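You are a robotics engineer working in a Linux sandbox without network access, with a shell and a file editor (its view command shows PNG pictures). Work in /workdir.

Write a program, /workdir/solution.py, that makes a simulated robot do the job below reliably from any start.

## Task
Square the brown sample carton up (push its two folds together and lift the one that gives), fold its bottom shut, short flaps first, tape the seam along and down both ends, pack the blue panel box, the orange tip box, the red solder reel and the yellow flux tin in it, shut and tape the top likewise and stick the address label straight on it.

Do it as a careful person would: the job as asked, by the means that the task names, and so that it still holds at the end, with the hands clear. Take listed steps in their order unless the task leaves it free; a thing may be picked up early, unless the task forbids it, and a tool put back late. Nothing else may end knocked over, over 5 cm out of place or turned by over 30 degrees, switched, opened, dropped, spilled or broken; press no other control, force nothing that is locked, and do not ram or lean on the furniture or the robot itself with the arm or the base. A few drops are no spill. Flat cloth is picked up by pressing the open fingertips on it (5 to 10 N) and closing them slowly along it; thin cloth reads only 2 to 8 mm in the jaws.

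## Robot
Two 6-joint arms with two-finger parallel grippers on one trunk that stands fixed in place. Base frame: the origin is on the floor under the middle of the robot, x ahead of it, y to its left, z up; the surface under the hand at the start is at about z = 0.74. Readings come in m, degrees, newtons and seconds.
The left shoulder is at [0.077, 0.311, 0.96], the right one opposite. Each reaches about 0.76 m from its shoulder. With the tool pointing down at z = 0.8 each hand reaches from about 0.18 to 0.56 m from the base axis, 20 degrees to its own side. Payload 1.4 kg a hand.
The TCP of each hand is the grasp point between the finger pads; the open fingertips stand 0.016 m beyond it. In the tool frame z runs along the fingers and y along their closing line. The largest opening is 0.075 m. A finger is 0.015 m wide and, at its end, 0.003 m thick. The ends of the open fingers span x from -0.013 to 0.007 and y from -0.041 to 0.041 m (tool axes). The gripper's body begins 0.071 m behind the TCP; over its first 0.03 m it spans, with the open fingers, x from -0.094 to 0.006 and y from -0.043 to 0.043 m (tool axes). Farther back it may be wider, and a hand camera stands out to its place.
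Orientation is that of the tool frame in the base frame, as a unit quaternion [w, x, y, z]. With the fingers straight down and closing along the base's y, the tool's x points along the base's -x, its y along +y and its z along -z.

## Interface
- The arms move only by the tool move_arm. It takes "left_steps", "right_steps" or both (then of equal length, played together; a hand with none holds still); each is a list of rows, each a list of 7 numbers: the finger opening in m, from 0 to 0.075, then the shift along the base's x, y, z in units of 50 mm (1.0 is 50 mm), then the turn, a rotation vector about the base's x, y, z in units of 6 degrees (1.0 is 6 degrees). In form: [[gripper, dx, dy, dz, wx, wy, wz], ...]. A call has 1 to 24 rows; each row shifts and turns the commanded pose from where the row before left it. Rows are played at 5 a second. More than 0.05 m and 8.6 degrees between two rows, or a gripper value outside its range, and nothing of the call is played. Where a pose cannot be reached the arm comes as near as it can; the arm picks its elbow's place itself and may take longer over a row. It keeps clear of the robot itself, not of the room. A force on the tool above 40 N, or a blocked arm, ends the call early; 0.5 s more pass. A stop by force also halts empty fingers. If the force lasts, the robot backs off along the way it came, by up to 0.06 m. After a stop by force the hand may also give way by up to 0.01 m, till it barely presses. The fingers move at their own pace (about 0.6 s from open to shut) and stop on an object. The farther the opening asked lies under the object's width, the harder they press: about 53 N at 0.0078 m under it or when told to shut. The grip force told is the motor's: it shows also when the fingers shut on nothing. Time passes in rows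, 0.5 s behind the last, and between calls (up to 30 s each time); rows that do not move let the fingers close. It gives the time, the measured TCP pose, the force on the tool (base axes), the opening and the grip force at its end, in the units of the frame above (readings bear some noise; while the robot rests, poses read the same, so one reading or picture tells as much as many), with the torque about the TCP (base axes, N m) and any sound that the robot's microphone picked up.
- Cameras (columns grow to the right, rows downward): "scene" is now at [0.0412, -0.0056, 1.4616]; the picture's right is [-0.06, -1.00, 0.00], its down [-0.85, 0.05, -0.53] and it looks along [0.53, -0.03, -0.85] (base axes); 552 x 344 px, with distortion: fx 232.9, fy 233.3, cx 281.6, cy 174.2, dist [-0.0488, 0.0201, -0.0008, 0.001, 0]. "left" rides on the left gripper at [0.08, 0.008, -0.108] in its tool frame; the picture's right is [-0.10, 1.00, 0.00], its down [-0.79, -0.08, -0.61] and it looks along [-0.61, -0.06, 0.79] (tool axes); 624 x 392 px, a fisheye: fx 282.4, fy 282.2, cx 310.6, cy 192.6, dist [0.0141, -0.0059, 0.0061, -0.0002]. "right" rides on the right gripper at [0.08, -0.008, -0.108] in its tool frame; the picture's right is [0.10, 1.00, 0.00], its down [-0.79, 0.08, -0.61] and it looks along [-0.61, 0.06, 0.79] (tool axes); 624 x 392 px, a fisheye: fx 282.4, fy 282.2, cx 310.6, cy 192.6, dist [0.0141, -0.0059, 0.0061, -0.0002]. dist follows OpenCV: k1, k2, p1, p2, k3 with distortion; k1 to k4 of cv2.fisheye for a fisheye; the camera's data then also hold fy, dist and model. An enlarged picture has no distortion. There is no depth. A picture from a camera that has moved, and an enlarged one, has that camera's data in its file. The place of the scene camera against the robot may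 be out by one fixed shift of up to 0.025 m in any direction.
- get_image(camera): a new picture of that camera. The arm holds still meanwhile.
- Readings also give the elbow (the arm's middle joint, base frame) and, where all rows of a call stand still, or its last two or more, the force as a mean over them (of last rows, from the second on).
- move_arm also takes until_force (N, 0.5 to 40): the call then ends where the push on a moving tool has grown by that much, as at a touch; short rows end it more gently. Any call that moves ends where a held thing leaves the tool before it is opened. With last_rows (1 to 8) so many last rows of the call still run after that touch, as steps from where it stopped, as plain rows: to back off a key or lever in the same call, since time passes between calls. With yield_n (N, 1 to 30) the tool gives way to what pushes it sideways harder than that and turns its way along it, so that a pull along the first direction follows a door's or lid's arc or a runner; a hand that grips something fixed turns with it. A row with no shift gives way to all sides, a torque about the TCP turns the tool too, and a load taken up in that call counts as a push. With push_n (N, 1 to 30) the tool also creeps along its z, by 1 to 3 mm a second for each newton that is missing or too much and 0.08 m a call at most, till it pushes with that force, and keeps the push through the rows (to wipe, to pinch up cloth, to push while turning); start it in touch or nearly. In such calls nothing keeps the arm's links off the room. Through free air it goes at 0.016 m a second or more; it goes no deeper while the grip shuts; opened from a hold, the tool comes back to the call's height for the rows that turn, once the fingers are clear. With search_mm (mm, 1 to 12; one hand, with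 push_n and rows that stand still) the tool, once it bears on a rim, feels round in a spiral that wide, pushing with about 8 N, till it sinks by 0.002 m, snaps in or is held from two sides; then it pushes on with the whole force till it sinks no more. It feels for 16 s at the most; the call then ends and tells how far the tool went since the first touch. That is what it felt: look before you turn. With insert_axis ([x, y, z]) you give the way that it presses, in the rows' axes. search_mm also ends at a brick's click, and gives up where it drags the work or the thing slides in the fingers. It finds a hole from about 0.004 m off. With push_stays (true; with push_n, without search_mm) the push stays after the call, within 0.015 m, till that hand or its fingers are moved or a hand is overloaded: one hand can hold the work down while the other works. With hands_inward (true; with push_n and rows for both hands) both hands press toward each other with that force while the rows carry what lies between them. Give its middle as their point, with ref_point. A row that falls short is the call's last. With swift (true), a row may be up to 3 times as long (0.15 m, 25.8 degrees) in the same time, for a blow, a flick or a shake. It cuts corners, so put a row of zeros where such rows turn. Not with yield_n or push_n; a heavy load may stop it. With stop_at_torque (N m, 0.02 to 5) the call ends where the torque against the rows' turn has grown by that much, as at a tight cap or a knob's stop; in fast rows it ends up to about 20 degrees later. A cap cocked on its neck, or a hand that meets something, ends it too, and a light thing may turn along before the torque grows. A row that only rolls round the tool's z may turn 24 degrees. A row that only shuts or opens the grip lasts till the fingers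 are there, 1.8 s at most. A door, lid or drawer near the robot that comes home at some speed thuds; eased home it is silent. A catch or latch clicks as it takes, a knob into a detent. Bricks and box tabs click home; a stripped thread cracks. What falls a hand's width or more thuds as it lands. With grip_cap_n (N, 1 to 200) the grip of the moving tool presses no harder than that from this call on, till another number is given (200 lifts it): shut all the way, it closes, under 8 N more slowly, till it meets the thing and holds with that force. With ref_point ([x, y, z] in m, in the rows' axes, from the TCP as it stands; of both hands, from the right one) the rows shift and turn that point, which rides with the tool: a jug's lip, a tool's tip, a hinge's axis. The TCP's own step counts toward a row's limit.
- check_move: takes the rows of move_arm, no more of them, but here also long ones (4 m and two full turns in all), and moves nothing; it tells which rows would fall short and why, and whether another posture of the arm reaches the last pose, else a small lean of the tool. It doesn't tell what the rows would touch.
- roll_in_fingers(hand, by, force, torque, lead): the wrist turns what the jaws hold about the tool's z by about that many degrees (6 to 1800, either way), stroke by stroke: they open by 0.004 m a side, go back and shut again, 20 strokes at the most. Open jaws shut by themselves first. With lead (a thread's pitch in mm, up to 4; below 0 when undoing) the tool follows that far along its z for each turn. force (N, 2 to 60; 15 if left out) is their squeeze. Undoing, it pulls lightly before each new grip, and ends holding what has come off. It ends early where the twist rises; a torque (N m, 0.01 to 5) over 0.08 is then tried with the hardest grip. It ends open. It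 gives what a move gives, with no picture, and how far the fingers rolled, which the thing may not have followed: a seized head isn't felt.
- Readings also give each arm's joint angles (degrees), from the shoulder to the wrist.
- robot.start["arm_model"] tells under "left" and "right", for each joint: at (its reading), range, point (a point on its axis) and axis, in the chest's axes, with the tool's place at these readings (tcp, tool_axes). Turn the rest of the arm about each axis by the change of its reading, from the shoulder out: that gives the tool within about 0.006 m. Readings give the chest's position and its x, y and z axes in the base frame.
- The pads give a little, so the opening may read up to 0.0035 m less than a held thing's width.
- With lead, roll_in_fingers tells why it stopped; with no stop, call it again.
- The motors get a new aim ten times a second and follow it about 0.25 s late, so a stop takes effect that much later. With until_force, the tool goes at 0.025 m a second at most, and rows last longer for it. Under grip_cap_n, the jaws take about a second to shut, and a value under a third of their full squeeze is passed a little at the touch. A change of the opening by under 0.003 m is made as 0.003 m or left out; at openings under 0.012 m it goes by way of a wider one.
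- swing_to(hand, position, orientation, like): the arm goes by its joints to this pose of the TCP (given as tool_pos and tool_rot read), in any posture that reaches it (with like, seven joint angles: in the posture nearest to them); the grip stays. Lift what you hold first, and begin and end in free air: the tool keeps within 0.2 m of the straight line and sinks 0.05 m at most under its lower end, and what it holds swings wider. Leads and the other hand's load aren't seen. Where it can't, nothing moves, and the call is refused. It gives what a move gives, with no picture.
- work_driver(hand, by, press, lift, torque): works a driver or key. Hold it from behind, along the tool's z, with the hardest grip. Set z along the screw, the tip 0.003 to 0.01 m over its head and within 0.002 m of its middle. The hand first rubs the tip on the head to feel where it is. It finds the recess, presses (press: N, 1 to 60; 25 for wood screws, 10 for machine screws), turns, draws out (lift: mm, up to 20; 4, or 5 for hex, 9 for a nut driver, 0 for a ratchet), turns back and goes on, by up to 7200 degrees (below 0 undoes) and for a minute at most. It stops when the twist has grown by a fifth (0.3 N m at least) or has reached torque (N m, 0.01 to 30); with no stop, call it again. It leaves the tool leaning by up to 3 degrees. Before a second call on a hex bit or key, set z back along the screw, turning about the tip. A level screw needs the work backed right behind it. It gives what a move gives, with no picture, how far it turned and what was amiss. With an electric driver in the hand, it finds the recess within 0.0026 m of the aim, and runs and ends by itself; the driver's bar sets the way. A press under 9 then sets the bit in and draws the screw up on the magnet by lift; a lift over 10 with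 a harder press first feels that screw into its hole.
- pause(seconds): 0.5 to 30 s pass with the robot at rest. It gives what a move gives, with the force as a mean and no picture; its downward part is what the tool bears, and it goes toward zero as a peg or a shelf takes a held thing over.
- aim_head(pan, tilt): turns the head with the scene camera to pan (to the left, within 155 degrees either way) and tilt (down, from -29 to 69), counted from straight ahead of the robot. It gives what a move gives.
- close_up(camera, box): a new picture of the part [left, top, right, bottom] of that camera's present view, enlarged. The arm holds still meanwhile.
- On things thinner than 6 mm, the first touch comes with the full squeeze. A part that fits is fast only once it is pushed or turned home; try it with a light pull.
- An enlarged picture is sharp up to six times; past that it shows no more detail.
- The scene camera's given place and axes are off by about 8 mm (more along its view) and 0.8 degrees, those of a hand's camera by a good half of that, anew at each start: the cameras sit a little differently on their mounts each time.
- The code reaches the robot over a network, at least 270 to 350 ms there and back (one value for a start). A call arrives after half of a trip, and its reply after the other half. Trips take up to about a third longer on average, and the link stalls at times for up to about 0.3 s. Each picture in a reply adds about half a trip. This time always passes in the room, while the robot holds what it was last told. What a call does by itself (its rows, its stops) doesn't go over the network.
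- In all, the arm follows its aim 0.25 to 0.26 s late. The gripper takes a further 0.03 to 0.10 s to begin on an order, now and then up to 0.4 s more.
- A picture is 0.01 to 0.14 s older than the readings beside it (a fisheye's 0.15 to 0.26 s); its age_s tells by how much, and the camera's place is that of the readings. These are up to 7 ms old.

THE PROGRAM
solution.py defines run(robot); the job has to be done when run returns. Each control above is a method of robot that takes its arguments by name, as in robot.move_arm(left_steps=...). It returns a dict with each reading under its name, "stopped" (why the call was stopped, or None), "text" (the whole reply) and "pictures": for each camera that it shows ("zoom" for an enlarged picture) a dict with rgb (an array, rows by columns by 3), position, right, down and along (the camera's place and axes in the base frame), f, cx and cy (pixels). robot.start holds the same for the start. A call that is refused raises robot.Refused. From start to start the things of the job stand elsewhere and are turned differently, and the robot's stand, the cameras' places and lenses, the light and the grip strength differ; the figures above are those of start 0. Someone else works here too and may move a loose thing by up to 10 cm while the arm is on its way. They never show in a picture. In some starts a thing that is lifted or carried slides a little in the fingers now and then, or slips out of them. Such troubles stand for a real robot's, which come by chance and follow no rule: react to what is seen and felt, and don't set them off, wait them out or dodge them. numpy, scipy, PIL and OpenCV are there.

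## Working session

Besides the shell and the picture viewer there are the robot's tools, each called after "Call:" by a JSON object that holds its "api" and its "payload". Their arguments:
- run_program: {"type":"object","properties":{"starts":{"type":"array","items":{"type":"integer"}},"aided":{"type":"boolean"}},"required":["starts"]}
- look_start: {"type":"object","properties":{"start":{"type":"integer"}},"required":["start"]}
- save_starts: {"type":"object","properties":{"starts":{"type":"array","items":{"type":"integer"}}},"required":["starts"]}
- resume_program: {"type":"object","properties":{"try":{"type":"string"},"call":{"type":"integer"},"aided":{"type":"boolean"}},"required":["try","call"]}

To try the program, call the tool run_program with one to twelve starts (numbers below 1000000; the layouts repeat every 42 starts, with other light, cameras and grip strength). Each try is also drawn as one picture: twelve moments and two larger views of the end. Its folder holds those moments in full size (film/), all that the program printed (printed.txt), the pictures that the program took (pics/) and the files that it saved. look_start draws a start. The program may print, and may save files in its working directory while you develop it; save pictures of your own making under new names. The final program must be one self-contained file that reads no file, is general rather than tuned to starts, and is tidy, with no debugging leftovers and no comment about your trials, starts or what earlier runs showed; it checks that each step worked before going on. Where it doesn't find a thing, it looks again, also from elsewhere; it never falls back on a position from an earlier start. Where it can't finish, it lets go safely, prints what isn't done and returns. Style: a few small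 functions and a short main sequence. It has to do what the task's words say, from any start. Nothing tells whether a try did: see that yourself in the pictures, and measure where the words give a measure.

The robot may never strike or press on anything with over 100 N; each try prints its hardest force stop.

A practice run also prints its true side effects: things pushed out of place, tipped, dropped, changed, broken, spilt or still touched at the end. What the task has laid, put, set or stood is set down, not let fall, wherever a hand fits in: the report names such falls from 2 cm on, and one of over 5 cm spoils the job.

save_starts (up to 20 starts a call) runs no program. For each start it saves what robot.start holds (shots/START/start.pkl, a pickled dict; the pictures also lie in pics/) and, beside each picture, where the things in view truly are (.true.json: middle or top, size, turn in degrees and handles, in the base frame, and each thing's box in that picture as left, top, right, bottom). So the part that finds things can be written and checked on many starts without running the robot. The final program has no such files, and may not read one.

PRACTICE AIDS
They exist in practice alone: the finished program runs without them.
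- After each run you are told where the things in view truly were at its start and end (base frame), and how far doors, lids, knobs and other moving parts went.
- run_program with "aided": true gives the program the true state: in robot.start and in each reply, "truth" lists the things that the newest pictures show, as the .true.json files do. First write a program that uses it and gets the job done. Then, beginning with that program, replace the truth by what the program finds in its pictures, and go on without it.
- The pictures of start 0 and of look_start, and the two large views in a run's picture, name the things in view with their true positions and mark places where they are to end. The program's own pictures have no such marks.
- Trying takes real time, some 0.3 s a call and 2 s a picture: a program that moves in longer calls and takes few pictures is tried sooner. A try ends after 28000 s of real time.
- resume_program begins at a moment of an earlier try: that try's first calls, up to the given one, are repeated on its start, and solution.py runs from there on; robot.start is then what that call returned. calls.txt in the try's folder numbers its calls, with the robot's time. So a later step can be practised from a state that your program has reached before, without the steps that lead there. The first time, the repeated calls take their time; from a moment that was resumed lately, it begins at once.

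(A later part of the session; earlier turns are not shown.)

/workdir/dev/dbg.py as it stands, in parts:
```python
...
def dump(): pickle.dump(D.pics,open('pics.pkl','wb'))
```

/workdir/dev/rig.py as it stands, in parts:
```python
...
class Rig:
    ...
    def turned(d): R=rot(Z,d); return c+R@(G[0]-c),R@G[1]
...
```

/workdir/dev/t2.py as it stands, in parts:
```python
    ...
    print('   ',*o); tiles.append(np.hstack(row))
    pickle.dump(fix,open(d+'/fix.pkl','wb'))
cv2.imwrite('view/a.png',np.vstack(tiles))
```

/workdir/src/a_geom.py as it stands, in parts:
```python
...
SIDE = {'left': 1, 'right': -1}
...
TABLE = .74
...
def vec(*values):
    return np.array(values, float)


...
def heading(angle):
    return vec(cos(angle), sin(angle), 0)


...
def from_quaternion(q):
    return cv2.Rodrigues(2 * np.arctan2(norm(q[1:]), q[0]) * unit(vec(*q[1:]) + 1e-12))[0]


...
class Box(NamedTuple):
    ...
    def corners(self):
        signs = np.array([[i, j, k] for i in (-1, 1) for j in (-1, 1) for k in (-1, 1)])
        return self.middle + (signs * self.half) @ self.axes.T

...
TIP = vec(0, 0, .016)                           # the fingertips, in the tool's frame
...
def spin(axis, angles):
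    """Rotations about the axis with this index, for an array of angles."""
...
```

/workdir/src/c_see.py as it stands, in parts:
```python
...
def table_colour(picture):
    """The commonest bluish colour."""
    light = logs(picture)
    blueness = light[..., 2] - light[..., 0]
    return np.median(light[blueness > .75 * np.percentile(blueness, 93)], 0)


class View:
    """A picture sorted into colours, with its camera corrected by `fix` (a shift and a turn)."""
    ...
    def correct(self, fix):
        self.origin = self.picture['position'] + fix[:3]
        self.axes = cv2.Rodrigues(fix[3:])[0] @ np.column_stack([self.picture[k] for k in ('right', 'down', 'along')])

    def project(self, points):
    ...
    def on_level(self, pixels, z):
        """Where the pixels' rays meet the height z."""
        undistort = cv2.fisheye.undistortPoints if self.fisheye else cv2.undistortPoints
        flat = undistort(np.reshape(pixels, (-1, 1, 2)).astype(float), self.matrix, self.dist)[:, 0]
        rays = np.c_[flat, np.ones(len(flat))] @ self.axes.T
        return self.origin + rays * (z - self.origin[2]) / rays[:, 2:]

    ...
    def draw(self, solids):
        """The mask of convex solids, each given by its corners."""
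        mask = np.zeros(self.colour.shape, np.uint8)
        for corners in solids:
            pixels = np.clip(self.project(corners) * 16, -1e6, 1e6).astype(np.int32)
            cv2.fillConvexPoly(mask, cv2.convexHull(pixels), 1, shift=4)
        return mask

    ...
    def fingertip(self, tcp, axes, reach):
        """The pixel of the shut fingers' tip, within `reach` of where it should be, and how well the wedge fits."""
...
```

```bash
cd /workdir && python3 - <<'E'
import pickle,glob,cv2,numpy as np
rows=[]
for d in sorted(glob.glob('/workdir/runs/044_*'))[:2]:
    P=pickle.load(open(d+'/pics.pkl','rb'))
    rows.append(np.hstack([cv2.resize(p['pic']['rgb'][...,::-1],(552,344)) for p in P[:3]]))
cv2.imwrite('view/a.png',np.vstack(rows))
E
cat dev/s3.py dev/t1.py dev/lay.py; python3 -c "
import json;d=json.load(open('/workdir/shots/0/pics/000_scene.true.json'));print(type(d));[print(t) for t in (d if isinstance(d,list) else d['things'])][:0]" | cut -c1-260
```

```text
exec(open('/workdir/dev/base.py').read()); exec(open('/workdir/dev/rig.py').read())
import sys
BL=float(sys.argv[1])
def score(c,psi,k):
    m=rot(Z,psi)@X; u=-m; v=np.cross(Z,u); o=dict(q=99,body=9,arm=9,low=9,arm1=9)
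    for zt in (.9145,.845):
        top=A(*c,zt)
        Ls=[tipat(top+s*m+y*v,ori(-v,a,b,-u),0) for s,y in((-.03,.03),(-.06,.0)) for a,b in((0,20),(15,30),(25,10),(-15,20))]
        Ls=[armballs('left',*L) for L in Ls if margin('left',*L[:2])>8]
        if not Ls: return None
        gs=np.full(len(Ls),9.)
        for s,z,b in [(-.15,-.05,0),(-.1225,.012,0),(0,.012,0),(.06,.012,40),(.10,.012,BL),(.124,-.01,BL),(.124,-.05,BL),(.14,-.05,BL)]:
            G=gunpose(top+s*m+z*Z,m,b); p,R,_=comp(G,k); o['q']=min(o['q'],margin('right',p,R))
            if o['q']<-50: return None
            B=np.vstack([armballs('right',p,R,.022)[7:],place(GUN,*G)]); o['body']=min(o['body'],bodygap(B))
            if b==BL:
                gs=np.minimum(gs,[gap(B,L) for L in Ls]); far=B[B[:,1]>.2]
                if len(far): o['low']=min(o['low'],(far[:,2]-far[:,3]).min()-.815)
        o['arm']=min(o['arm'],gs.max())
    return o
for phi,gx in ((10,-.045),(-10,-.06),(-20,-.07),(-30,-.085),(-40,-.10)):
    k=ggrasp(phi,1,gx,-.004); print('grasp',phi,gx,'hand-roll gap',round(gap(place(handballs(.022),*k),GUN[8:]),3))
    for cx in (.36,.40,.44,.48):
        res=[]
        for cy in (.04,0,-.04,-.08):
            best=[]
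            for psi in range(80,151,10):
                o=score((cx,cy),psi,k)
                if o: best.append((round(min(o['q']*2,o['body']*1000,o['arm']*1000)),psi,round(o['q']),round(o['body']*1000),round(o['arm']*1000),round(o['low']*1000)))
            res.append(max(best) if best else None)
        print(' ',cx,res)
import pickle,time
old={}; exec(open('/workdir/dev/base.py').read(),old)
exec(open('/workdir/src/a_geom.py').read()); exec(open('/workdir/src/b_arms.py').read())
r=np.random.default_rng(0); e=0
for i in range(300):
    q=LOW+(HIGH-LOW)*r.random(6); q[1]=r.uniform(-20,80); q[2]=r.uniform(20,120); h=['left','right'][i%2]
    p,R,_=forward(h,q); p0,R0=old['fk'](h,q); e=max(e,abs(p-p0).max(),abs(R-R0).max())
    q2=inverse(h,p,R); q0=old['ik'](h,p,R)
    if abs(q2-q0).max()>1e-4: print('diff',q,q2,q0)
    assert abs(from_quaternion(to_quaternion(R))-R).max()<1e-5 and abs(old['q2R'](to_quaternion(R))-R).max()<1e-5
print(e, abs(leaning(X,20,Y,30)-old['rot'](np.cross(Z,Y),-30)@old['rot'](np.cross(Z,-X),-20)@old['frame'](-Z,X)).max())
print(inverse('left',vec(.9,.3,.8),leaning(-X,30)))
t=time.time(); [inverse(h,p,R) for _ in range(1000)]; print(time.time()-t)
t=time.time(); [jacobian(h,q,TIP) for _ in range(1000)]; print(time.time()-t)
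import json,sys,pickle,numpy as np,cv2
sys.path.insert(0,'dev')
from base import *
def truth(s):
    o={}
    for c in ('left','right','scene'):
        try: d=json.load(open(f'shots/{s}/pics/000_{c}.true.json'))
        except: continue
        for t in (d if isinstance(d,list) else d['things']): o[t['name'].replace('brown sample carton','C')]=t
    return o
if __name__=='__main__':
    S=380; tiles=[]
    for s in range(20):
        T=truth(s); im=np.full((int(.85*S),int(1.3*S)//1,3),255,np.uint8)
        px=lambda p:(int((.65-p[1])*S),int((.85-p[0])*S))
        for x in np.arange(0,.9,.1): cv2.line(im,px((x,.65)),px((x,-.65)),(225,225,225))
        for y in np.arange(-.6,.7,.1): cv2.line(im,px((0,y)),px((.85,y)),(225,225,225) if abs(y)>.01 else (150,150,150))
        def rect(c,yaw,x0,x1,y0,y1,col):
            R=rot(Z,yaw); P=[A(*c)+R@A(x,y,0) for x,y in((x0,y0),(x1,y0),(x1,y1),(x0,y1))]
            cv2.polylines(im,[np.array([px(p) for p in P])],True,col,2)
        for n,col in (('blue panel box',(255,0,0)),('orange tip box',(0,140,255)),('red solder reel',(0,0,255)),('yellow flux tin',(0,200,200)),('label feeder',(0,0,0)),('address label',(150,150,150))):
            if n in T: t=T[n]; a,b=t['size'][:2]; rect(t['centre'],t['yaw'],-a/2,a/2,-b/2,b/2,col)
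        if 'C' in T: t=T['C']; rect(t['centre'],t['yaw'],-.11,.26,-.123,.123,(40,100,150))
        if 'red tape gun' in T:
            t=T['red tape gun']; rect(t['centre'],t['yaw'],-.1535,-.025,-.028,-.006,(0,0,200)); R=rot(Z,t['yaw'])
            cv2.circle(im,px(A(*t['centre'])+R@A(.037,.0075,0)),int(.055*S),(0,100,200),2); cv2.circle(im,px(A(*t['centre'])+R@A(.141,-.05,0)),5,(0,0,0),2)
            x=t['centre'][0]-.2; cv2.line(im,px((x,.65)),px((x,-.65)),(200,120,0))
        for y in(.3,-.3): cv2.circle(im,px((.06,y)),4,(0,0,0),-1)
        cv2.putText(im,str(s),(5,20),0,.6,(0,0,0),2); cv2.rectangle(im,(0,0),(im.shape[1]-1,im.shape[0]-1),(0,0,0)); tiles.append(im)
    cv2.imwrite('view/a.png',np.vstack([np.hstack(tiles[i:i+4]) for i in range(0,20,4)]))
<class 'dict'>
{'name': 'brown sample carton', 'centre': [0.383, 0.045, 0.742], 'size': [0.22, 0.096, 0.004], 'yaw': -84.0, 'tilt': 0, 'foot_top_z': [0.74, 0.743]}
{'name': 'blue panel box', 'centre': [0.605, 0.133, 0.759], 'size': [0.08, 0.046, 0.038], 'yaw': -42.0, 'tilt': 0, 'foot_top_z': [0.74, 0.778], 'box': [223, 136, 247, 162]}
{'name': 'brown sample carton inside', 'top': [0.341, 0.041, 0.818], 'size': [0.208, 0.138], 'yaw': -84.0}
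{'name': 'orange tip box', 'centre': [0.675, -0.425, 0.752], 'size': [0.1, 0.032, 0.024], 'yaw': 100.0, 'tilt': 0, 'foot_top_z': [0.74, 0.764], 'box': [361, 122, 389, 136]}
{'name': 'red solder reel', 'centre': [0.546, 0.259, 0.756], 'size': [0.052, 0.052, 0.032], 'yaw': 84.0, 'tilt': 0, 'foot_top_z': [0.74, 0.772], 'box': [191, 156, 209, 172]}
{'name': 'yellow flux tin', 'centre': [0.498, -0.507, 0.755], 'size': [0.048, 0.048, 0.03], 'yaw': 174.0, 'tilt': 0, 'foot_top_z': [0.74, 0.77], 'box': [402, 157, 419, 172]}
{'name': 'address label', 'centre': [0.324, 0.3, 0.815], 'size': [0.062, 0.1, 0.0], 'yaw': -103.0, 'tilt': 0, 'foot_top_z': [0.814, 0.816], 'box': [154, 199, 187, 235]}
{'name': 'label feeder', 'centre': [0.356, 0.293, 0.777], 'size': [0.12, 0.118, 0.075], 'yaw': -103.0, 'tilt': 0, 'foot_top_z': [0.74, 0.815], 'box': [150, 187, 207, 234]}
{'name': 'red tape gun', 'centre': [0.419, -0.306, 0.769], 'size': [0.307, 0.125, 0.058], 'yaw': 10.0, 'tilt': 0, 'foot_top_z': [0.74, 0.798], 'handles': [[0.33, -0.339, 0.769]], 'box': [340, 142, 394, 228]}
{'name': 'brown sample carton right bottom flap', 'centre': [0.32, -0.148, 0.744], 'handles': [[0.288, -0.127, 0.744]], 'moves': 'turns', 'axis': [-0.1, 0.99, -0.03], 'pivot': [0.358, -0.144, 0.744], 'now': -0.0, 'shut_open': [90.0, 0.0]}
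{'name': 'brown sample carton back bottom flap', 'centre': [0.313, -0.113, 0.751], 'handles': [[0.287, -0.152, 0.751]], 'moves': 'turns', 'axis': [0.1, -0.99, 0.0], 'pivot': [0.351, -0.109, 0.751], 'now': 0.0, 'shut_open': [90.0, 0.0], 'box': [275, 204, 346, 2
{'name': 'brown sample carton right wall', 'centre': [0.402, -0.139, 0.744], 'moves': 'turns', 'axis': [-0.99, -0.1, 0.0], 'pivot': [0.394, -0.064, 0.743], 'now': 2.0, 'shut_open': [90.0, 0.0]}
```

View /workdir/view/a.png

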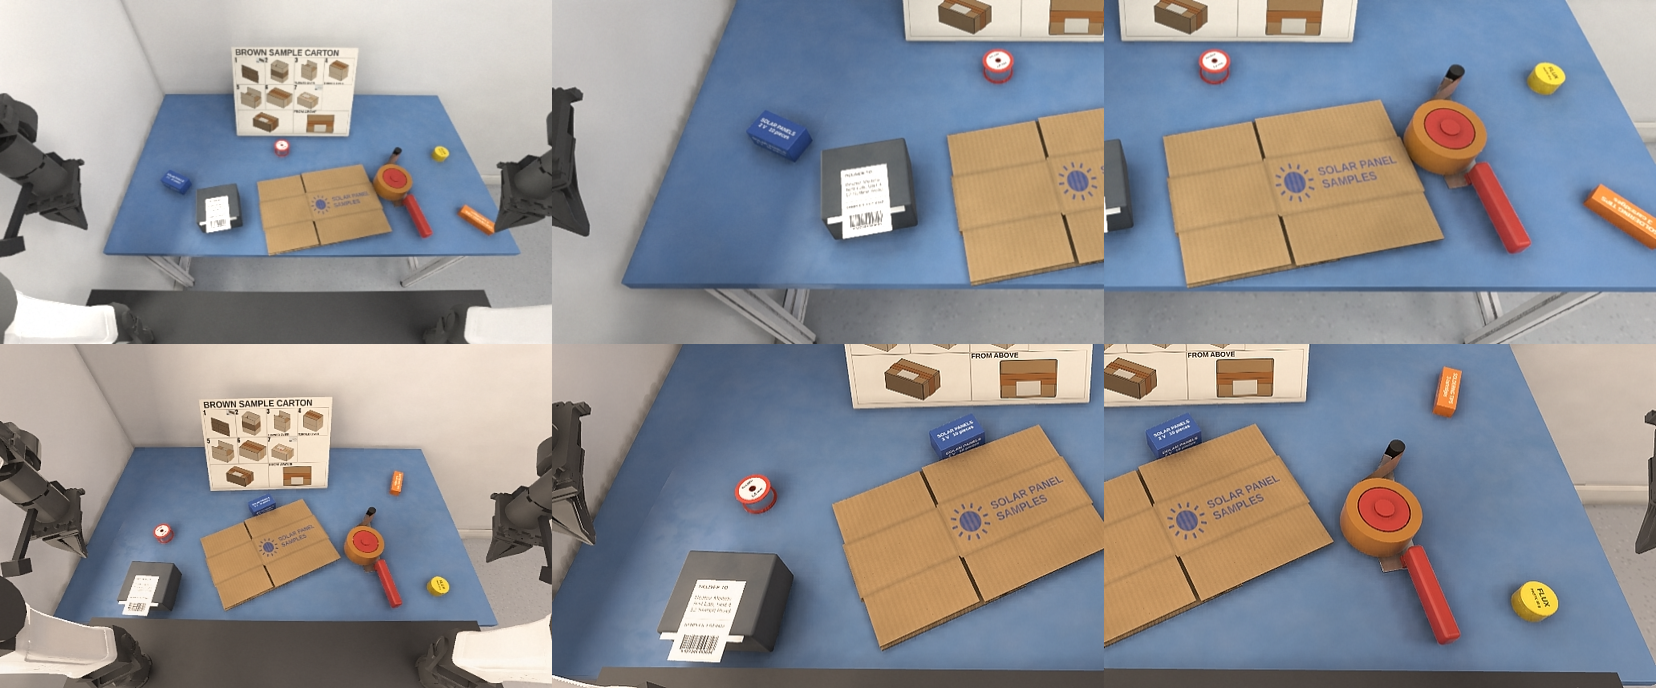

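```bash
cd /workdir && cat > src/d_things.py <<'E'


# ---------------------------------------------------------------- the things

LENGTH, WIDTH, HEIGHT, FLAP = .227, .157, .1, .075      # the carton's outside


class Spot(NamedTuple):
    """Where a thing stands on the table, and how it is turned."""
    x: float
    y: float
    yaw: float

    @property
    def axes(self):
        return spin(2, self.yaw)

    def at(self, x=0., y=0., z=0.):
        return vec(self.x, self.y, TABLE) + self.axes @ vec(x, y, z)

    def box(self, x, y, z):
        """The box over these three ranges of the thing's own axes."""
        low, high = np.transpose([x, y, z])
        return Box(self.at(*(low + high) / 2), (high - low) / 2, self.axes)

    def block(self, length, width, height):
        return self.box((-length / 2, length / 2), (-width / 2, width / 2), (0, height))

    def drum(self, radius, heights, x=0., y=0.):
        rim = np.array([heading(angle) for angle in range(0, 360, 20)]) * radius
        return np.vstack([self.at(x, y, z) + rim for z in heights])


class Item(NamedTuple):
    colour: str
    size: tuple
    round: bool

    def looks(self, spot):
        solid = spot.drum(self.size[0] / 2, (0, self.size[2])) if self.round else spot.block(*self.size).corners()
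        return [(self.colour + ' white grey', [solid])]


ITEMS = {'blue panel box': Item('blue', (.08, .046, .038), False),
         'orange tip box': Item('orange tape', (.1, .032, .024), False),
         'red solder reel': Item('red', (.052, .052, .032), True),
         'yellow flux tin': Item('yellow', (.048, .048, .03), True)}


def flat_looks(spot):
    return [('card', [spot.box((-.186, .186), (-.123, .123), (0, .008)).corners()])]


def gun_looks(spot):
    return [('red', [spot.box((-.1535, -.03), (-.028, -.006), (.014, .044)).corners()]),
            ('tape orange red card', [spot.drum(.055, (.005, .053), .037, .0075)]),
            ('dark', [spot.drum(.0125, (.004, .054), .141, -.05)])]


def feeder_looks(spot):
    return [('white', [spot.box((-.031, .031), (-.083, .017), (.074, .075)).corners()]),
            ('dark white', [spot.block(.12, .118, .075).corners()])]
E
cat > dev/t3.py <<'E'
import pickle,glob,time,sys
for f in sorted(glob.glob('/workdir/src/*.py'))[:4]: exec(open(f).read())
from scipy.optimize import minimize
np.set_printoptions(precision=4,suppress=True,linewidth=200)
def spot(t): return Spot(*t['centre'][:2],t['yaw'])
def models(T):
    o={}
    for n,it in ITEMS.items():
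        if n in T: o[n]=it.looks(spot(T[n]))
    if 'C' in T: s=spot(T['C']); o['C']=flat_looks(Spot(*s.at(.075)[:2],s.yaw))
    if 'red tape gun' in T: o['gun']=gun_looks(spot(T['red tape gun']))
    if 'label feeder' in T: o['feeder']=feeder_looks(spot(T['label feeder']))
    return o
if __name__=='__main__':
  tiles=[]
  for d in sorted(glob.glob('runs/044_*')):
    P=pickle.load(open(d+'/pics.pkl','rb')); T=table_colour(P[0]['pic']); M=models(P[0]['truth'])
    V=[View(p['pic'],T) for p in P if p['tag']=='survey']
    W=[{c:np.where(v.has(c),1,np.where(v.has('table'),-1,-.3)).astype(np.float32) for m in M.values() for c,_ in m} for v in V]
    sc=vec(.01,.01,.01,.01,.01,.01)
    def cost(f):
        tot=0
        for v,w in zip(V,W):
            v.correct(f*sc)
            for n,m in M.items():
                cov=np.zeros(v.colour.shape,np.uint8)
                for c,s in m:
                    k=cv2.subtract(v.draw(s),cov); tot+=cv2.mean(w[c],k)[0]*cv2.countNonZero(k)*(1 if n in('C','gun','feeder') else 2); cov|=k
        return -tot
    f=pickle.load(open(d+'/fix.pkl','rb'))/sc
    for i in range(3): r=minimize(cost,f,method='Nelder-Mead',options=dict(initial_simplex=np.vstack([f,f+np.eye(6)*(1,.5,.3)[i]]),xatol=.01,fatol=1)); f=r.x
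    print(d,pickle.load(open(d+'/fix.pkl','rb')),f*sc,r.fun); pickle.dump(f*sc,open(d+'/truefix.pkl','wb')); cost(f); row=[]
    for v in V:
        im=cv2.resize(v.picture['rgb'][...,::-1],None,fx=1.5,fy=1.5)
        for m in M.values():
            for c,S in m:
                for s in S: cv2.polylines(im,[cv2.convexHull(((v.project(s)+.5)*1.5).astype(np.int32))],True,(0,255,0))
        row.append(cv2.resize(im,(828,516)))
    tiles.append(np.hstack(row))
  cv2.imwrite('view/a.png',np.vstack(tiles[:3]))
E
time python3 dev/t3.py
```

```text
runs/044_start14 [ 0.0171  0.0115 -0.0313 -0.0016 -0.0002  0.0048] [ 0.0097  0.0158 -0.008  -0.0023  0.0055 -0.0006] -78420.09991949797
runs/044_start15 [-0.0181  0.0011 -0.0305  0.0001  0.0005  0.008 ] [-0.0278  0.0038 -0.0076 -0.0015  0.0025  0.0049] -82765.69989258051
runs/044_start2 [ 0.0424 -0.0026 -0.0383  0.0067 -0.0057 -0.0096] [ 0.0221 -0.0106 -0.0116  0.0172 -0.0174 -0.0099] -20130.4999589324
runs/044_start7 [ 0.0096  0.0107 -0.0163 -0.0087  0.0013 -0.0014] [ 0.0058  0.0086  0.0013 -0.0038  0.0072 -0.0016] -22373.79995584488
real	0m5.753s
user	0m5.717s
sys	0m0.107s
```

View /workdir/view/a.png

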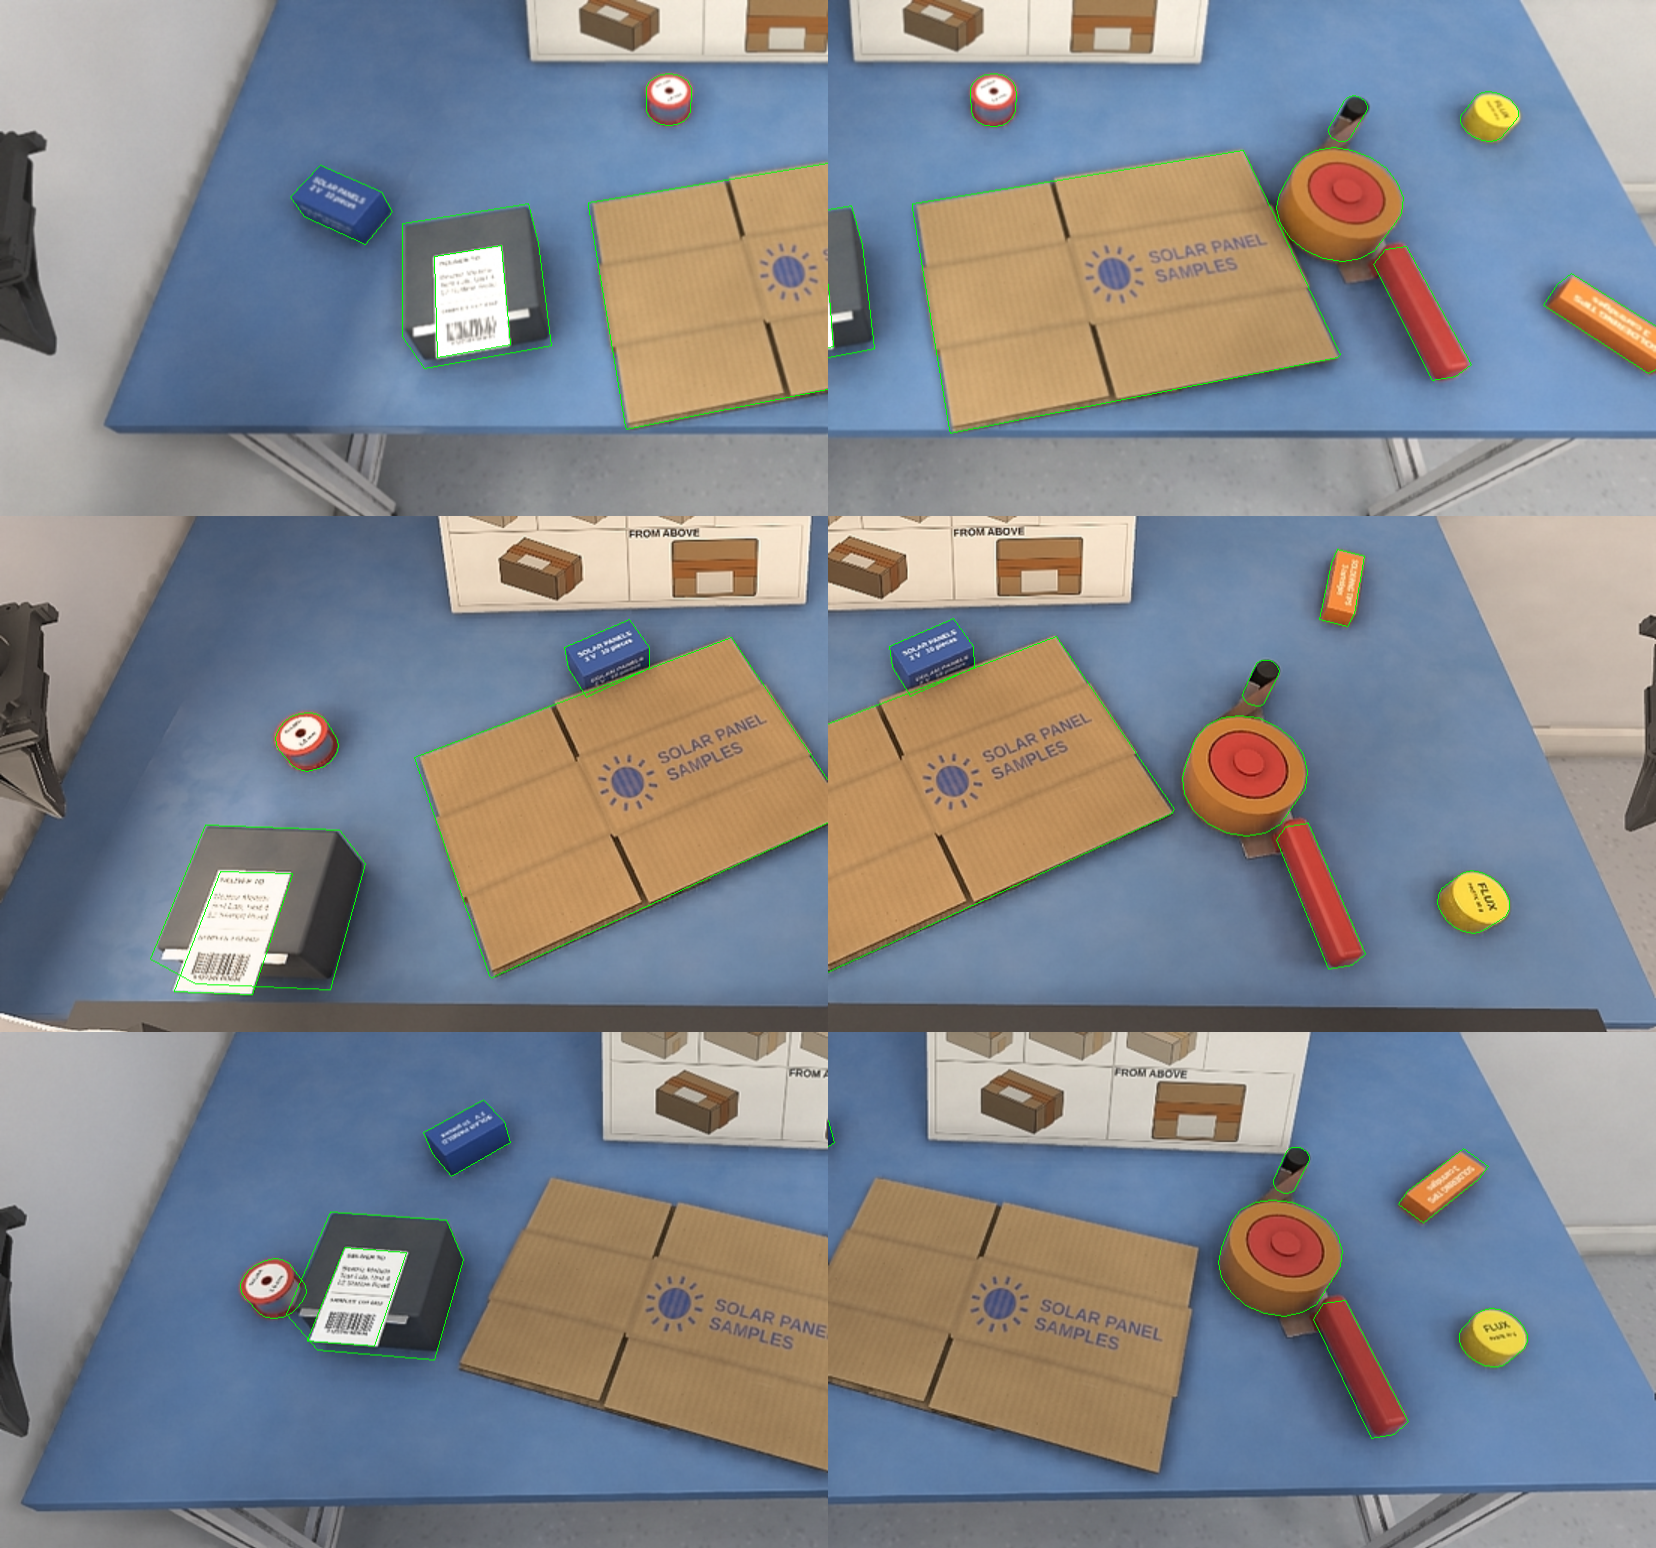

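```bash
cd /workdir && cat > dev/t4.py <<'E'
exec(open('/workdir/dev/t3.py').read().split("if __name__")[0])
tiles=[]
for d in sorted(glob.glob('runs/044_*')):
    P=pickle.load(open(d+'/pics.pkl','rb')); T=table_colour(P[0]['pic']); fix=pickle.load(open(d+'/truefix.pkl','rb')); row=[]; o=[]
    for p in P:
        if p['tag']=='cal':
            v=View(p['pic'],T,fix)
            for h in SIDE:
                t,R=vec(*p['reading'][h+'_tool_pos']),from_quaternion(p['reading'][h+'_tool_rot'])
                px,q=v.fingertip(t,R,.02); tip=t+R@TIP; e=(v.on_level(px,tip[2])[0]-tip)[:2]; o.append(h[0]+str(np.round(e*1000).astype(int)))
                K=3; im=np.pad(cv2.resize(v.picture['rgb'][...,::-1],None,fx=K,fy=K,interpolation=cv2.INTER_CUBIC),((200,200),(200,200),(0,0))); c=(px*K+200).astype(int)
                cv2.polylines(im,[cv2.convexHull(((v.project(t+FINGERS@R.T)+.5)*K+200).astype(np.int32))],True,(0,255,0))
                row.append(im[c[1]-120:c[1]+120,c[0]-120:c[0]+120])
    print(d,*o); tiles.append(np.hstack(row[:7]))
cv2.imwrite('view/a.png',np.vstack(tiles))
E
python3 dev/t4.py
```

```text
runs/044_start14 l[0 8] r[ 3 -5] l[4 7] r[-2 -5] l[ 0 10] r[ 0 -8] l[2 8] r[ 2 -6] l[6 8] r[ 2 -5]
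runs/044_start15 l[2 8] r[ 7 -6] l[5 6] r[ 1 -5] l[1 6] r[  1 -10] l[4 6] r[ 5 -4] l[6 8] r[ 4 -1]
runs/044_start2 l[0 7] r[  7 -15] l[1 5] r[-1 -9] l[ 0 13] r[  5 -16] l[1 6] r[  4 -10] l[-23  10] r[ 1 -6]
runs/044_start7 l[0 6] r[  1 -11] l[4 5] r[  0 -12] l[1 7] r[ 1 -1] l[1 4] r[  0 -11] l[5 8] r[  3 -17]
```

View /workdir/view/a.png

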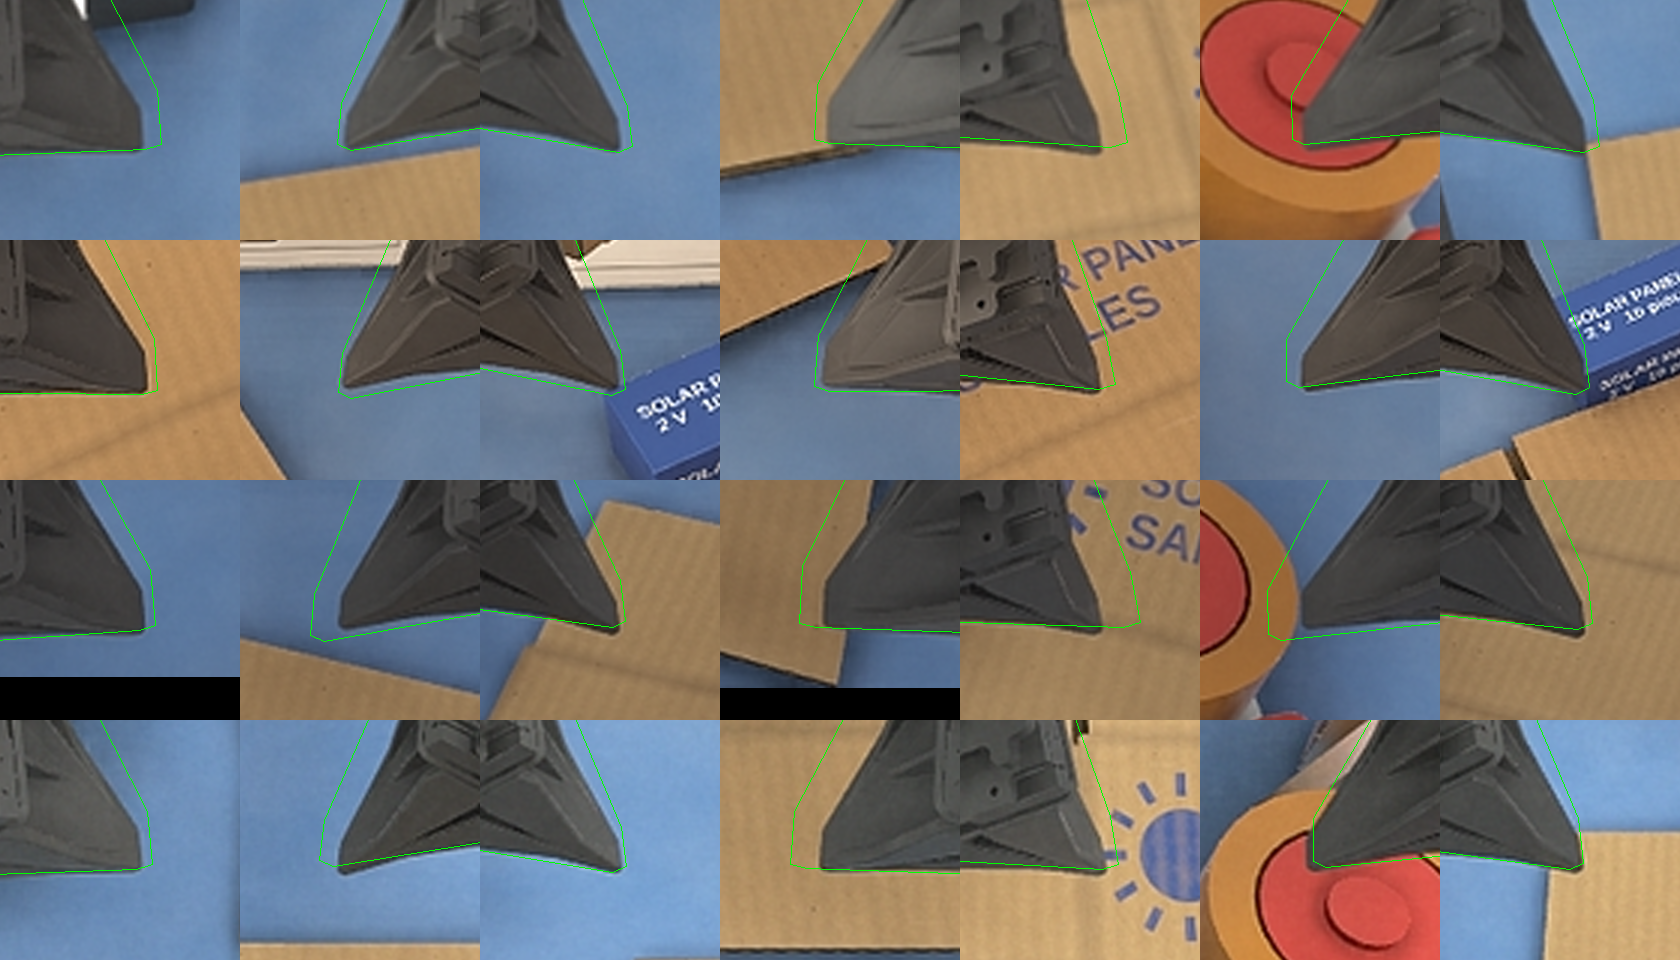

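```bash
cd /workdir && for r in 013 014 015; do echo "--- $r"; sed -n '/^def run/,$p' runs/${r}_*/solution.py; done; for e in 8 12 14 15 20 21; do echo "--- e$e"; cat dev/e$e.py; done
```

```text
--- 013
def run(robot):
    g=Rig(robot); g.scene=SCENE
    l,r=g.cmd['left'],g.cmd['right']
    g.go(left=[(l[0]+A(0,.03,-.02),),(A(.37,.12,.85),DOWN)],right=(A(.37,-.2,.85),DOWN)); resync(g)
    peek(g,'free'); c,u,v=cpose(g)
    a=c-.05*u; b=c+.17*u
    g.go(left=tipat(a+.03*Z,DOWN,0),right=tipat(b+.03*Z,DOWN,0))
    g.go(left=tipat(a+.002*Z,DOWN),right=tipat(b+.002*Z,DOWN),step=.004)
    c2=A(.35,.0,.74); u2=rot(Z,-92)@X
    a2=c2-.05*u2; b2=c2+.17*u2
    g.go(left=loaded('left',tipat(a2+.002*Z,DOWN),unit(a2-a)*2),right=loaded('right',tipat(b2+.002*Z,DOWN),unit(b2-b)*2),step=.006); g.st('dragged')
    g.go(left=tipat(a2+.07*Z,DOWN),right=tipat(b2+.07*Z,DOWN))
    peek(g,'free'); c,u,v=cpose(g)
    RL=lambda t: rot(v,-t)@frame(-Z,-v)
    RR=lambda t: rot(v,t)@frame(-Z,-v)
    L=c-.125*u-.01*v; Rr=c+.275*u-.01*v; tl=28; tr=22
    g.go(left=[tipat(L+.07*Z,RL(tl),0),tipat(L+.015*Z,RL(tl),0)],right=[tipat(Rr+.07*Z,RR(tr),0),tipat(Rr+.015*Z,RR(tr),0)])
    g.go(left=tipat(L-.008*Z,RL(tl)),right=tipat(Rr-.008*Z,RR(tr)),step=.004)
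    peek(g,'down')
    zl=tipof(g,'left')[2]-.74; zr=tipof(g,'right')[2]-.74; log(zl,zr)
    L=L+Z*(zl-.001)+.02*u; Rr=Rr+Z*(zr+.002)-.022*u
    for F in (0,4,10,15,20,25):
        g.go(left=loaded('left',tipat(L,RL(tl)),F*u-Z*1),right=loaded('right',tipat(Rr,RR(tr)),-F*u),step=.004); peek(g,'F%d'%F)
--- 014
def run(robot):
    g=Rig(robot); g.scene=SCENE; g.n=36
    c=A(.348,-.001,.74); u=-Y; v=X
    RL=lambda t: rot(v,-t)@frame(-Z,-v)
    RR=lambda t: rot(v,t)@frame(-Z,-v)
    L=c-.125*u-.01*v; Rr=c+.275*u-.01*v; tl=28; tr=22
    L=L+Z*(.0006-.001)+.02*u; Rr=Rr+Z*(.0025+.002)-.022*u
    g.cmd={'left':loaded('left',tipat(L,RL(tl),0),15*u-Z),'right':loaded('right',tipat(Rr,RR(tr),0),-15*u)}
    g.st()
    for th,F in ((3,15),(6,15),(10,12),(16,8),(25,6),(40,4),(55,3)):
        t=np.radians(th); d=.15*((np.cos(t)-1)*u+np.sin(t)*Z)
        g.go(left=loaded('left',tipat(L,RL(tl)),F*u-Z*1),right=loaded('right',tipat(Rr+d,RR(tr+th/3)),-F*u),step=.004); peek(g,'th%d'%th)
--- 015
def run(robot):
    g=Rig(robot); g.scene=SCENE; g.n=40
    c=A(.348,-.001,.74); u=-Y; v=X
    RL=lambda t: rot(v,-t)@frame(-Z,-v)
    RR=lambda t: rot(v,t)@frame(-Z,-v)
    L=c-.125*u-.01*v; Rr=c+.275*u-.01*v; tl=28; tr=22
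    L=L+Z*(.0006-.001)+.02*u; Rr=Rr+Z*(.0025+.002)-.022*u
    g.cmd={'left':loaded('left',tipat(L,RL(tl),0),25*u-Z),'right':loaded('right',tipat(Rr,RR(tr),0),-25*u)}
    g.st()
    for th,F in ((2,25),(5,25),(9,22),(15,15),(25,9),(40,5),(55,4)):
        t=np.radians(th); d=.15*((np.cos(t)-1)*u+np.sin(t)*Z)
        g.go(left=loaded('left',tipat(L,RL(tl)),F*u-Z*1),right=loaded('right',tipat(Rr+d,RR(tr+th/3)),-F*u),step=.004); peek(g,'th%d'%th)
--- e8
def run(robot):
    g=Rig(robot); k=g.mem['k']; m=rot(Z,96)@X
    T=A(.40,-.10,.78)
    jmove(g,'left',(*look_pose('left',T,.36,-62,22),.075))
    ref=g.shot('left')
    def see(tag):
        P=roller(g,k); u=project(ref,P); h=62
        g.zoom('left',[u[0]-h,u[1]-1.2*h,u[0]+h,u[1]+.8*h]); log(tag,'#',g.n,'roller',P,'F',g.force('right'),'dq',wrench(g,'right'),'C',g.truth.get('C',{}).get('centre'))
    def to(P,b,F=0*Z,**o): g.hand('right',gunhand(gunpose(P,m,b),k,F),step=.008,turn=3,**o)
    P=A(.405,-.16,.7655)
    to(P+.03*Z,20); see('above')
    to(P,20); see('touch')
    to(P,20,-6*Z); see('press')
    to(P+.05*m,20,-6*Z); see('pull5')
    to(P+.10*m,20,-6*Z); see('pull10')
    to(P+.13*m+.03*Z,20); see('lift')
--- e12
def run(robot):
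    g=Rig(robot)
    u=-Y; v=X; P=A(.37,-.05,.86)
    c=A(.345,-.062,.74); H=c+.11*u+.002*Z-.01*v
    peek(g,'off',P)
    c,u,v=stand(g); c=c-.036*v+.0785*Z
    g.go(**path2([both(c+.12*Z,u,.16,0),both(c,u,.14,0)]))
    u2=-Y; e=A(.39,-.02,.9)
    L=[both(c,u,.113,0),both(c,u,.113,4),both(A(c[0],c[1],.90),u,.113,4),both(A(c[0]+.02,c[1],.925),u,.113,4),both(A(c[0]+.05,c[1],.94),u,.113,4)]
    L+=[both(A(c[0]+.05,c[1],.94)*(1-t)+t*(e+.03*Z),unit(u*(1-t)+t*u2),.113,4) for t in (.33,.66,1)]+[both(e,u2,.113,4)]
    g.go(**path2(L),step=.008,turn=3); peek(g,'set',P,.2)
    g.go(**path2([both(e,u2,.113,0),both(e,u2,.15,0),both(e+.13*Z,u2,.17,0)]),step=.008); peek(g,'off',P,.2)
    c,u,v=stand(g); log(c,u); g.mem['c']=c,u
    R=rot(u,15)@frame(-Z,-v)
    g.go(left=[tipat(c-.112*u+.27*Z,R,.04),tipat(c-.112*u+.20*Z,R,.04)]); g.grip('left',0)
    g.go(left=loaded('left',tipat(c-.112*u+.20*Z,R,0),-8*Z+2*u)); peek(g,'pinched',P,.2)
    def fl(a,M,r=.06,lean=15):
        n=-u; t=np.radians(a); R=rot(np.cross(Z,n),-lean)@rot(u,20)@frame(-Z,-v); nn=np.cos(t)*n-np.sin(t)*Z
        return loaded('right',tipat(c+.1685*Z-.112*n+r*(np.sin(t)*n+np.cos(t)*Z)-.005*nn-.005*v,R,0),nn*M/r)
    g.go(right=[fl(-25,0),fl(-5,0)])
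    for a,M in ((10,.1),(25,.15),(45,.15),(70,.15),(90,.15),(115,.15),(140,.15),(150,.2),(110,.05),(90,0),(50,0)):
        g.go(right=fl(a,M,.06 if a<100 else .05),step=.008); peek(g,'a%d'%a,P,.2); log('   tip',(tipof(g,'right')-A(*g.truth['C right bottom flap']['pivot']))@np.array([u,v,Z]).T,'F',g.force('right')@np.array([u,v,Z]).T)
--- e14
def run(robot):
    g=Rig(robot); P=A(.39,-.02,.88); zh=.9125
    c,u,v=stand(g) if 'C left wall' in g.truth else (A(.388,-.023,.74),-Y,X)
    pin=lambda c,u,z,w: tipat(c+.0765*np.cross(Z,u)+z*Z,ori(np.cross(Z,u),0,40,-u),w)
    g.go(right=(A(.3,-.25,1.06),rot(Y,-30)@DOWN,0),left=[pin(c,u,.29,.04),pin(c,u,.222,.04)]); g.grip('left',0)
    c2=A(.39,-.02,.74)
    g.go(left=[pin(c+(c2-c)*t,rot(Z,45*t)@u,.222,0) for t in np.linspace(0,1,6)],step=.01,turn=3)
    g.grip('left',.04); u=rot(Z,45)@u; g.go(left=pin(c2,u,.29,.04)); peek(g,'turned',P,.17)
    c,u,v=stand(g); g.mem['c']=c,u
    Lf=lambda a,r=.06,**k: longg(c,u,zh,a,r,**k)
    g.go(**path2([Lf(0,k=0,off=.025,dz=.05),Lf(0,k=0,off=.025),Lf(0,k=0)]),step=.015); peek(g,'l0',P,.17)
    for L in ([10,20,30],[45,60],[75,90,97]):
        g.go(**path2([Lf(a,.06 if a<70 else .055) for a in L]),step=.008); peek(g,'l%d'%L[-1],P,.17)
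    g.call('pause',seconds=25)
    g.go(**path2([Lf(a,k=0,off=.012) for a in (80,55,30)]+[Lf(0,k=0,off=.025,dz=.05)]),step=.012); peek(g,'out',P,.17)
--- e15
def run(robot):
    g=Rig(robot); P=A(.39,-.02,.88); zh=.9125
    c,u=g.mem['c']
    Lf=lambda a,r=.06,**k: longt(c,u,zh,a,r,**k)
    for L in ([0,10,20],[30,40],[50,60],[70,80],[88,93]):
        track(g,[Lf(a,.06 if a<70 else .055) for a in L]); peek(g,'l%d'%L[-1],P,.17)
    g.call('pause',seconds=25); peek(g,'held',P,.17)
    g.go(**path2([Lf(a,off=.012) for a in (80,55,30)]+[Lf(0,off=.025,dz=.05)]),step=.012); peek(g,'out',P,.17)
--- e20
def run(robot):
    g=Rig(robot); P=A(.43,-.03,.88); zh=.9125
    c,u,v=(A(.388,-.023,.74),-Y,X)
    pin=lambda c,u,z,w: tipat(c+.0765*np.cross(Z,u)+z*Z,ori(np.cross(Z,u),0,42,-u),w)
    g.go(right=(A(.3,-.3,1.06),rot(Y,-30)@DOWN,0),left=[pin(c,u,.29,.04),pin(c,u,.222,.04)]); g.grip('left',0)
    c2=A(.45,-.03,.74)
    g.go(left=[pin(c+(c2-c)*t*t,rot(Z,57*t)@u,.222,0) for t in np.linspace(0,1,6)],step=.01,turn=3)
    g.grip('left',.04); u=rot(Z,57)@u; g.go(left=pin(c2,u,.29,.04)); peek(g,'turned',P,.17)
    c,u,v=stand(g); g.mem['c']=c,u
    def Lf(a,r=.06,off=0,dz=0):
        o={}; t=np.radians(a)
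        for h,s in SIDE.items():
            n=-s*v; nn=np.cos(t)*n-np.sin(t)*Z; e=np.sin(t)*n+np.cos(t)*Z
            R=ori(n,22+min(a,90)/9,35,-u) if h=='left' else ori(n,30+min(a,90)/9,-15,u)
            o[h]=tipat(A(*c[:2],zh+dz)-.0765*n+r*e-(.005+off)*nn,R,0)
        return o
    g.go(**path2([Lf(0,off=.025,dz=.05),Lf(0,off=.025),Lf(0)]),step=.015)
    servo(g,[Lf(a,.06 if a<70 else .055) for a in (0,10,20,30,40,50,60,70,80,90)],verbose=False,fresh=True); peek(g,'fold',P,.17)
    g.call('pause',seconds=10)
    g.go(**path2([Lf(a,off=.012) for a in (80,55,30)]+[Lf(0,off=.025,dz=.05)]),step=.012); peek(g,'out',P,.17)
    c,u,v=stand(g) if 'C left wall' in g.truth and 'C right wall' in g.truth else (c,u,v); g.mem['c']=c,u
    getgun(g); k=g.mem['k']; m=-u; top=A(*c[:2],zh+.002)+.005*v
    jmove(g,'right',gunway(k,top+.19*u+.03*Z,m,0)[:3],turn=5)
    g.go(left=[holdp(c,u,zh,45,dz=.08),holdp(c,u,zh,45,dz=.01)])
    servo(g,[{'left':holdp(c,u,zh,a)} for a in (45,55,65,75,85)]+[{'left':(*holdp(c,u,zh,90),TIP,-5*Z)}],fresh=True,cap=20,verbose=False); peek(g,'held',P,.2)
    W=lambda s,z,F=0*Z,b=0: {'right':gunway(k,top+s*m+z*Z,m,b,F)}
    servo(g,[W(-.17,-.02),W(-.14,-.05),W(-.13,-.05)],verbose=False)
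    servo(g,[W(-.124,z,4*m) for z in (-.05,-.035,-.02,-.005)]+[W(-.12,.009,3*m-3*Z)]+[W(s,.0125,-6*Z) for s in (-.105,-.08,-.05,-.02,.01)],verbose=False); peek(g,'along',P,.2); gt(g)
    g.go(left=holdp(c,u,zh,90,dz=.005),step=.01); g.go(left=holdp(c,u,zh,90,dz=.04,s=-.10))
    H=lambda s,y,dz: tipat(top+s*m+y*v+dz*Z,ori(-v,32,30,-u),0)
    g.go(left=[H(.09,.07,.04),H(.02,.056,.04),H(.02,.054,.012)]); g.mem['bias'].pop('left')
    servo(g,[{'left':H(.02,.054,.008)},{'left':(*H(.02,.054,.002),TIP,-4*Z)},{'left':(*H(.02,.054,.002),TIP,-14*Z)}],verbose=False); peek(g,'hold2',P,.17)
    servo(g,[W(s,.0125,-6*Z,b) for s,b in ((.03,8),(.05,16),(.075,25),(.095,33),(.11,40))]); peek(g,'end',P,.17); gt(g)
    servo(g,[W(.11+.0125*np.sin(t),.0125*np.cos(t),-5*(Z*np.cos(t)+m*np.sin(t)),45) for t in np.radians([20,40,60,85])]); peek(g,'corner',P,.17)
    servo(g,[W(.124,z,-6*m,50) for z in (-.015,-.03,-.045,-.055)]); peek(g,'down',P,.17); gt(g)
--- e21
def run(robot):
    g=Rig(robot); P=A(.43,-.03,.88); zh=.9125
    c,u=g.mem['c']; v=np.cross(Z,u)
    g.hand('right',up(g.cmd['right'],.2),step=.015); k=g.mem['k']; m=-u; top=A(*c[:2],zh+.002)+.005*v
    g.hand('right',up(g.cmd['right'],.02)); jmove(g,'right',gunway(k,A(.5,-.36,.98),rot(Z,110)@X,0)[:3],turn=5); g.hand('right',gunway(k,top+.16*u+.09*Z,m,0)[:3],turn=5)
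    g.go(left=[holdp(c,u,zh,45,dz=.08),holdp(c,u,zh,45,dz=.01)])
    servo(g,[{'left':holdp(c,u,zh,a)} for a in (45,55,65,75,85)]+[{'left':(*holdp(c,u,zh,90),TIP,-5*Z)}],fresh=True,cap=20,verbose=False); peek(g,'held',P,.2)
    W=lambda s,z,F=0*Z,b=0: {'right':gunway(k,top+s*m+z*Z,m,b,F)}
    servo(g,[W(-.155,.03),W(-.15,-.02),W(-.14,-.05),W(-.13,-.05)],verbose=False)
    servo(g,[W(-.124,z,4*m) for z in (-.05,-.035,-.02,-.005)]+[W(-.12,.009,3*m-3*Z)]+[W(s,.0125,-6*Z) for s in (-.105,-.08,-.05,-.02,.01)],verbose=False); peek(g,'along',P,.2); gt(g)
    g.go(left=holdp(c,u,zh,90,dz=.005),step=.01); g.go(left=holdp(c,u,zh,90,dz=.04,s=-.10))
    H=lambda s,y,dz: tipat(top+s*m+y*v+dz*Z,ori(-v,32,30,-u),0)
    g.go(left=[H(.09,.07,.04),H(.02,.056,.04),H(.02,.054,.012)]); g.mem['bias'].pop('left')
    servo(g,[{'left':H(.02,.054,.008)},{'left':(*H(.02,.054,.002),TIP,-4*Z)},{'left':(*H(.02,.054,.002),TIP,-14*Z)}],verbose=False); peek(g,'hold2',P,.17)
    servo(g,[W(s,.0125,-6*Z,b) for s,b in ((.03,8),(.05,16),(.075,25),(.095,33),(.11,40))]); peek(g,'end',P,.17); gt(g)
    servo(g,[W(.11+.0125*np.sin(t),.0125*np.cos(t),-5*(Z*np.cos(t)+m*np.sin(t)),45) for t in np.radians([20,40,60,85])]); peek(g,'corner',P,.17)
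    servo(g,[W(.124,z,-6*m,50) for z in (-.015,-.03,-.045,-.055)]); peek(g,'down',P,.17); gt(g)
```

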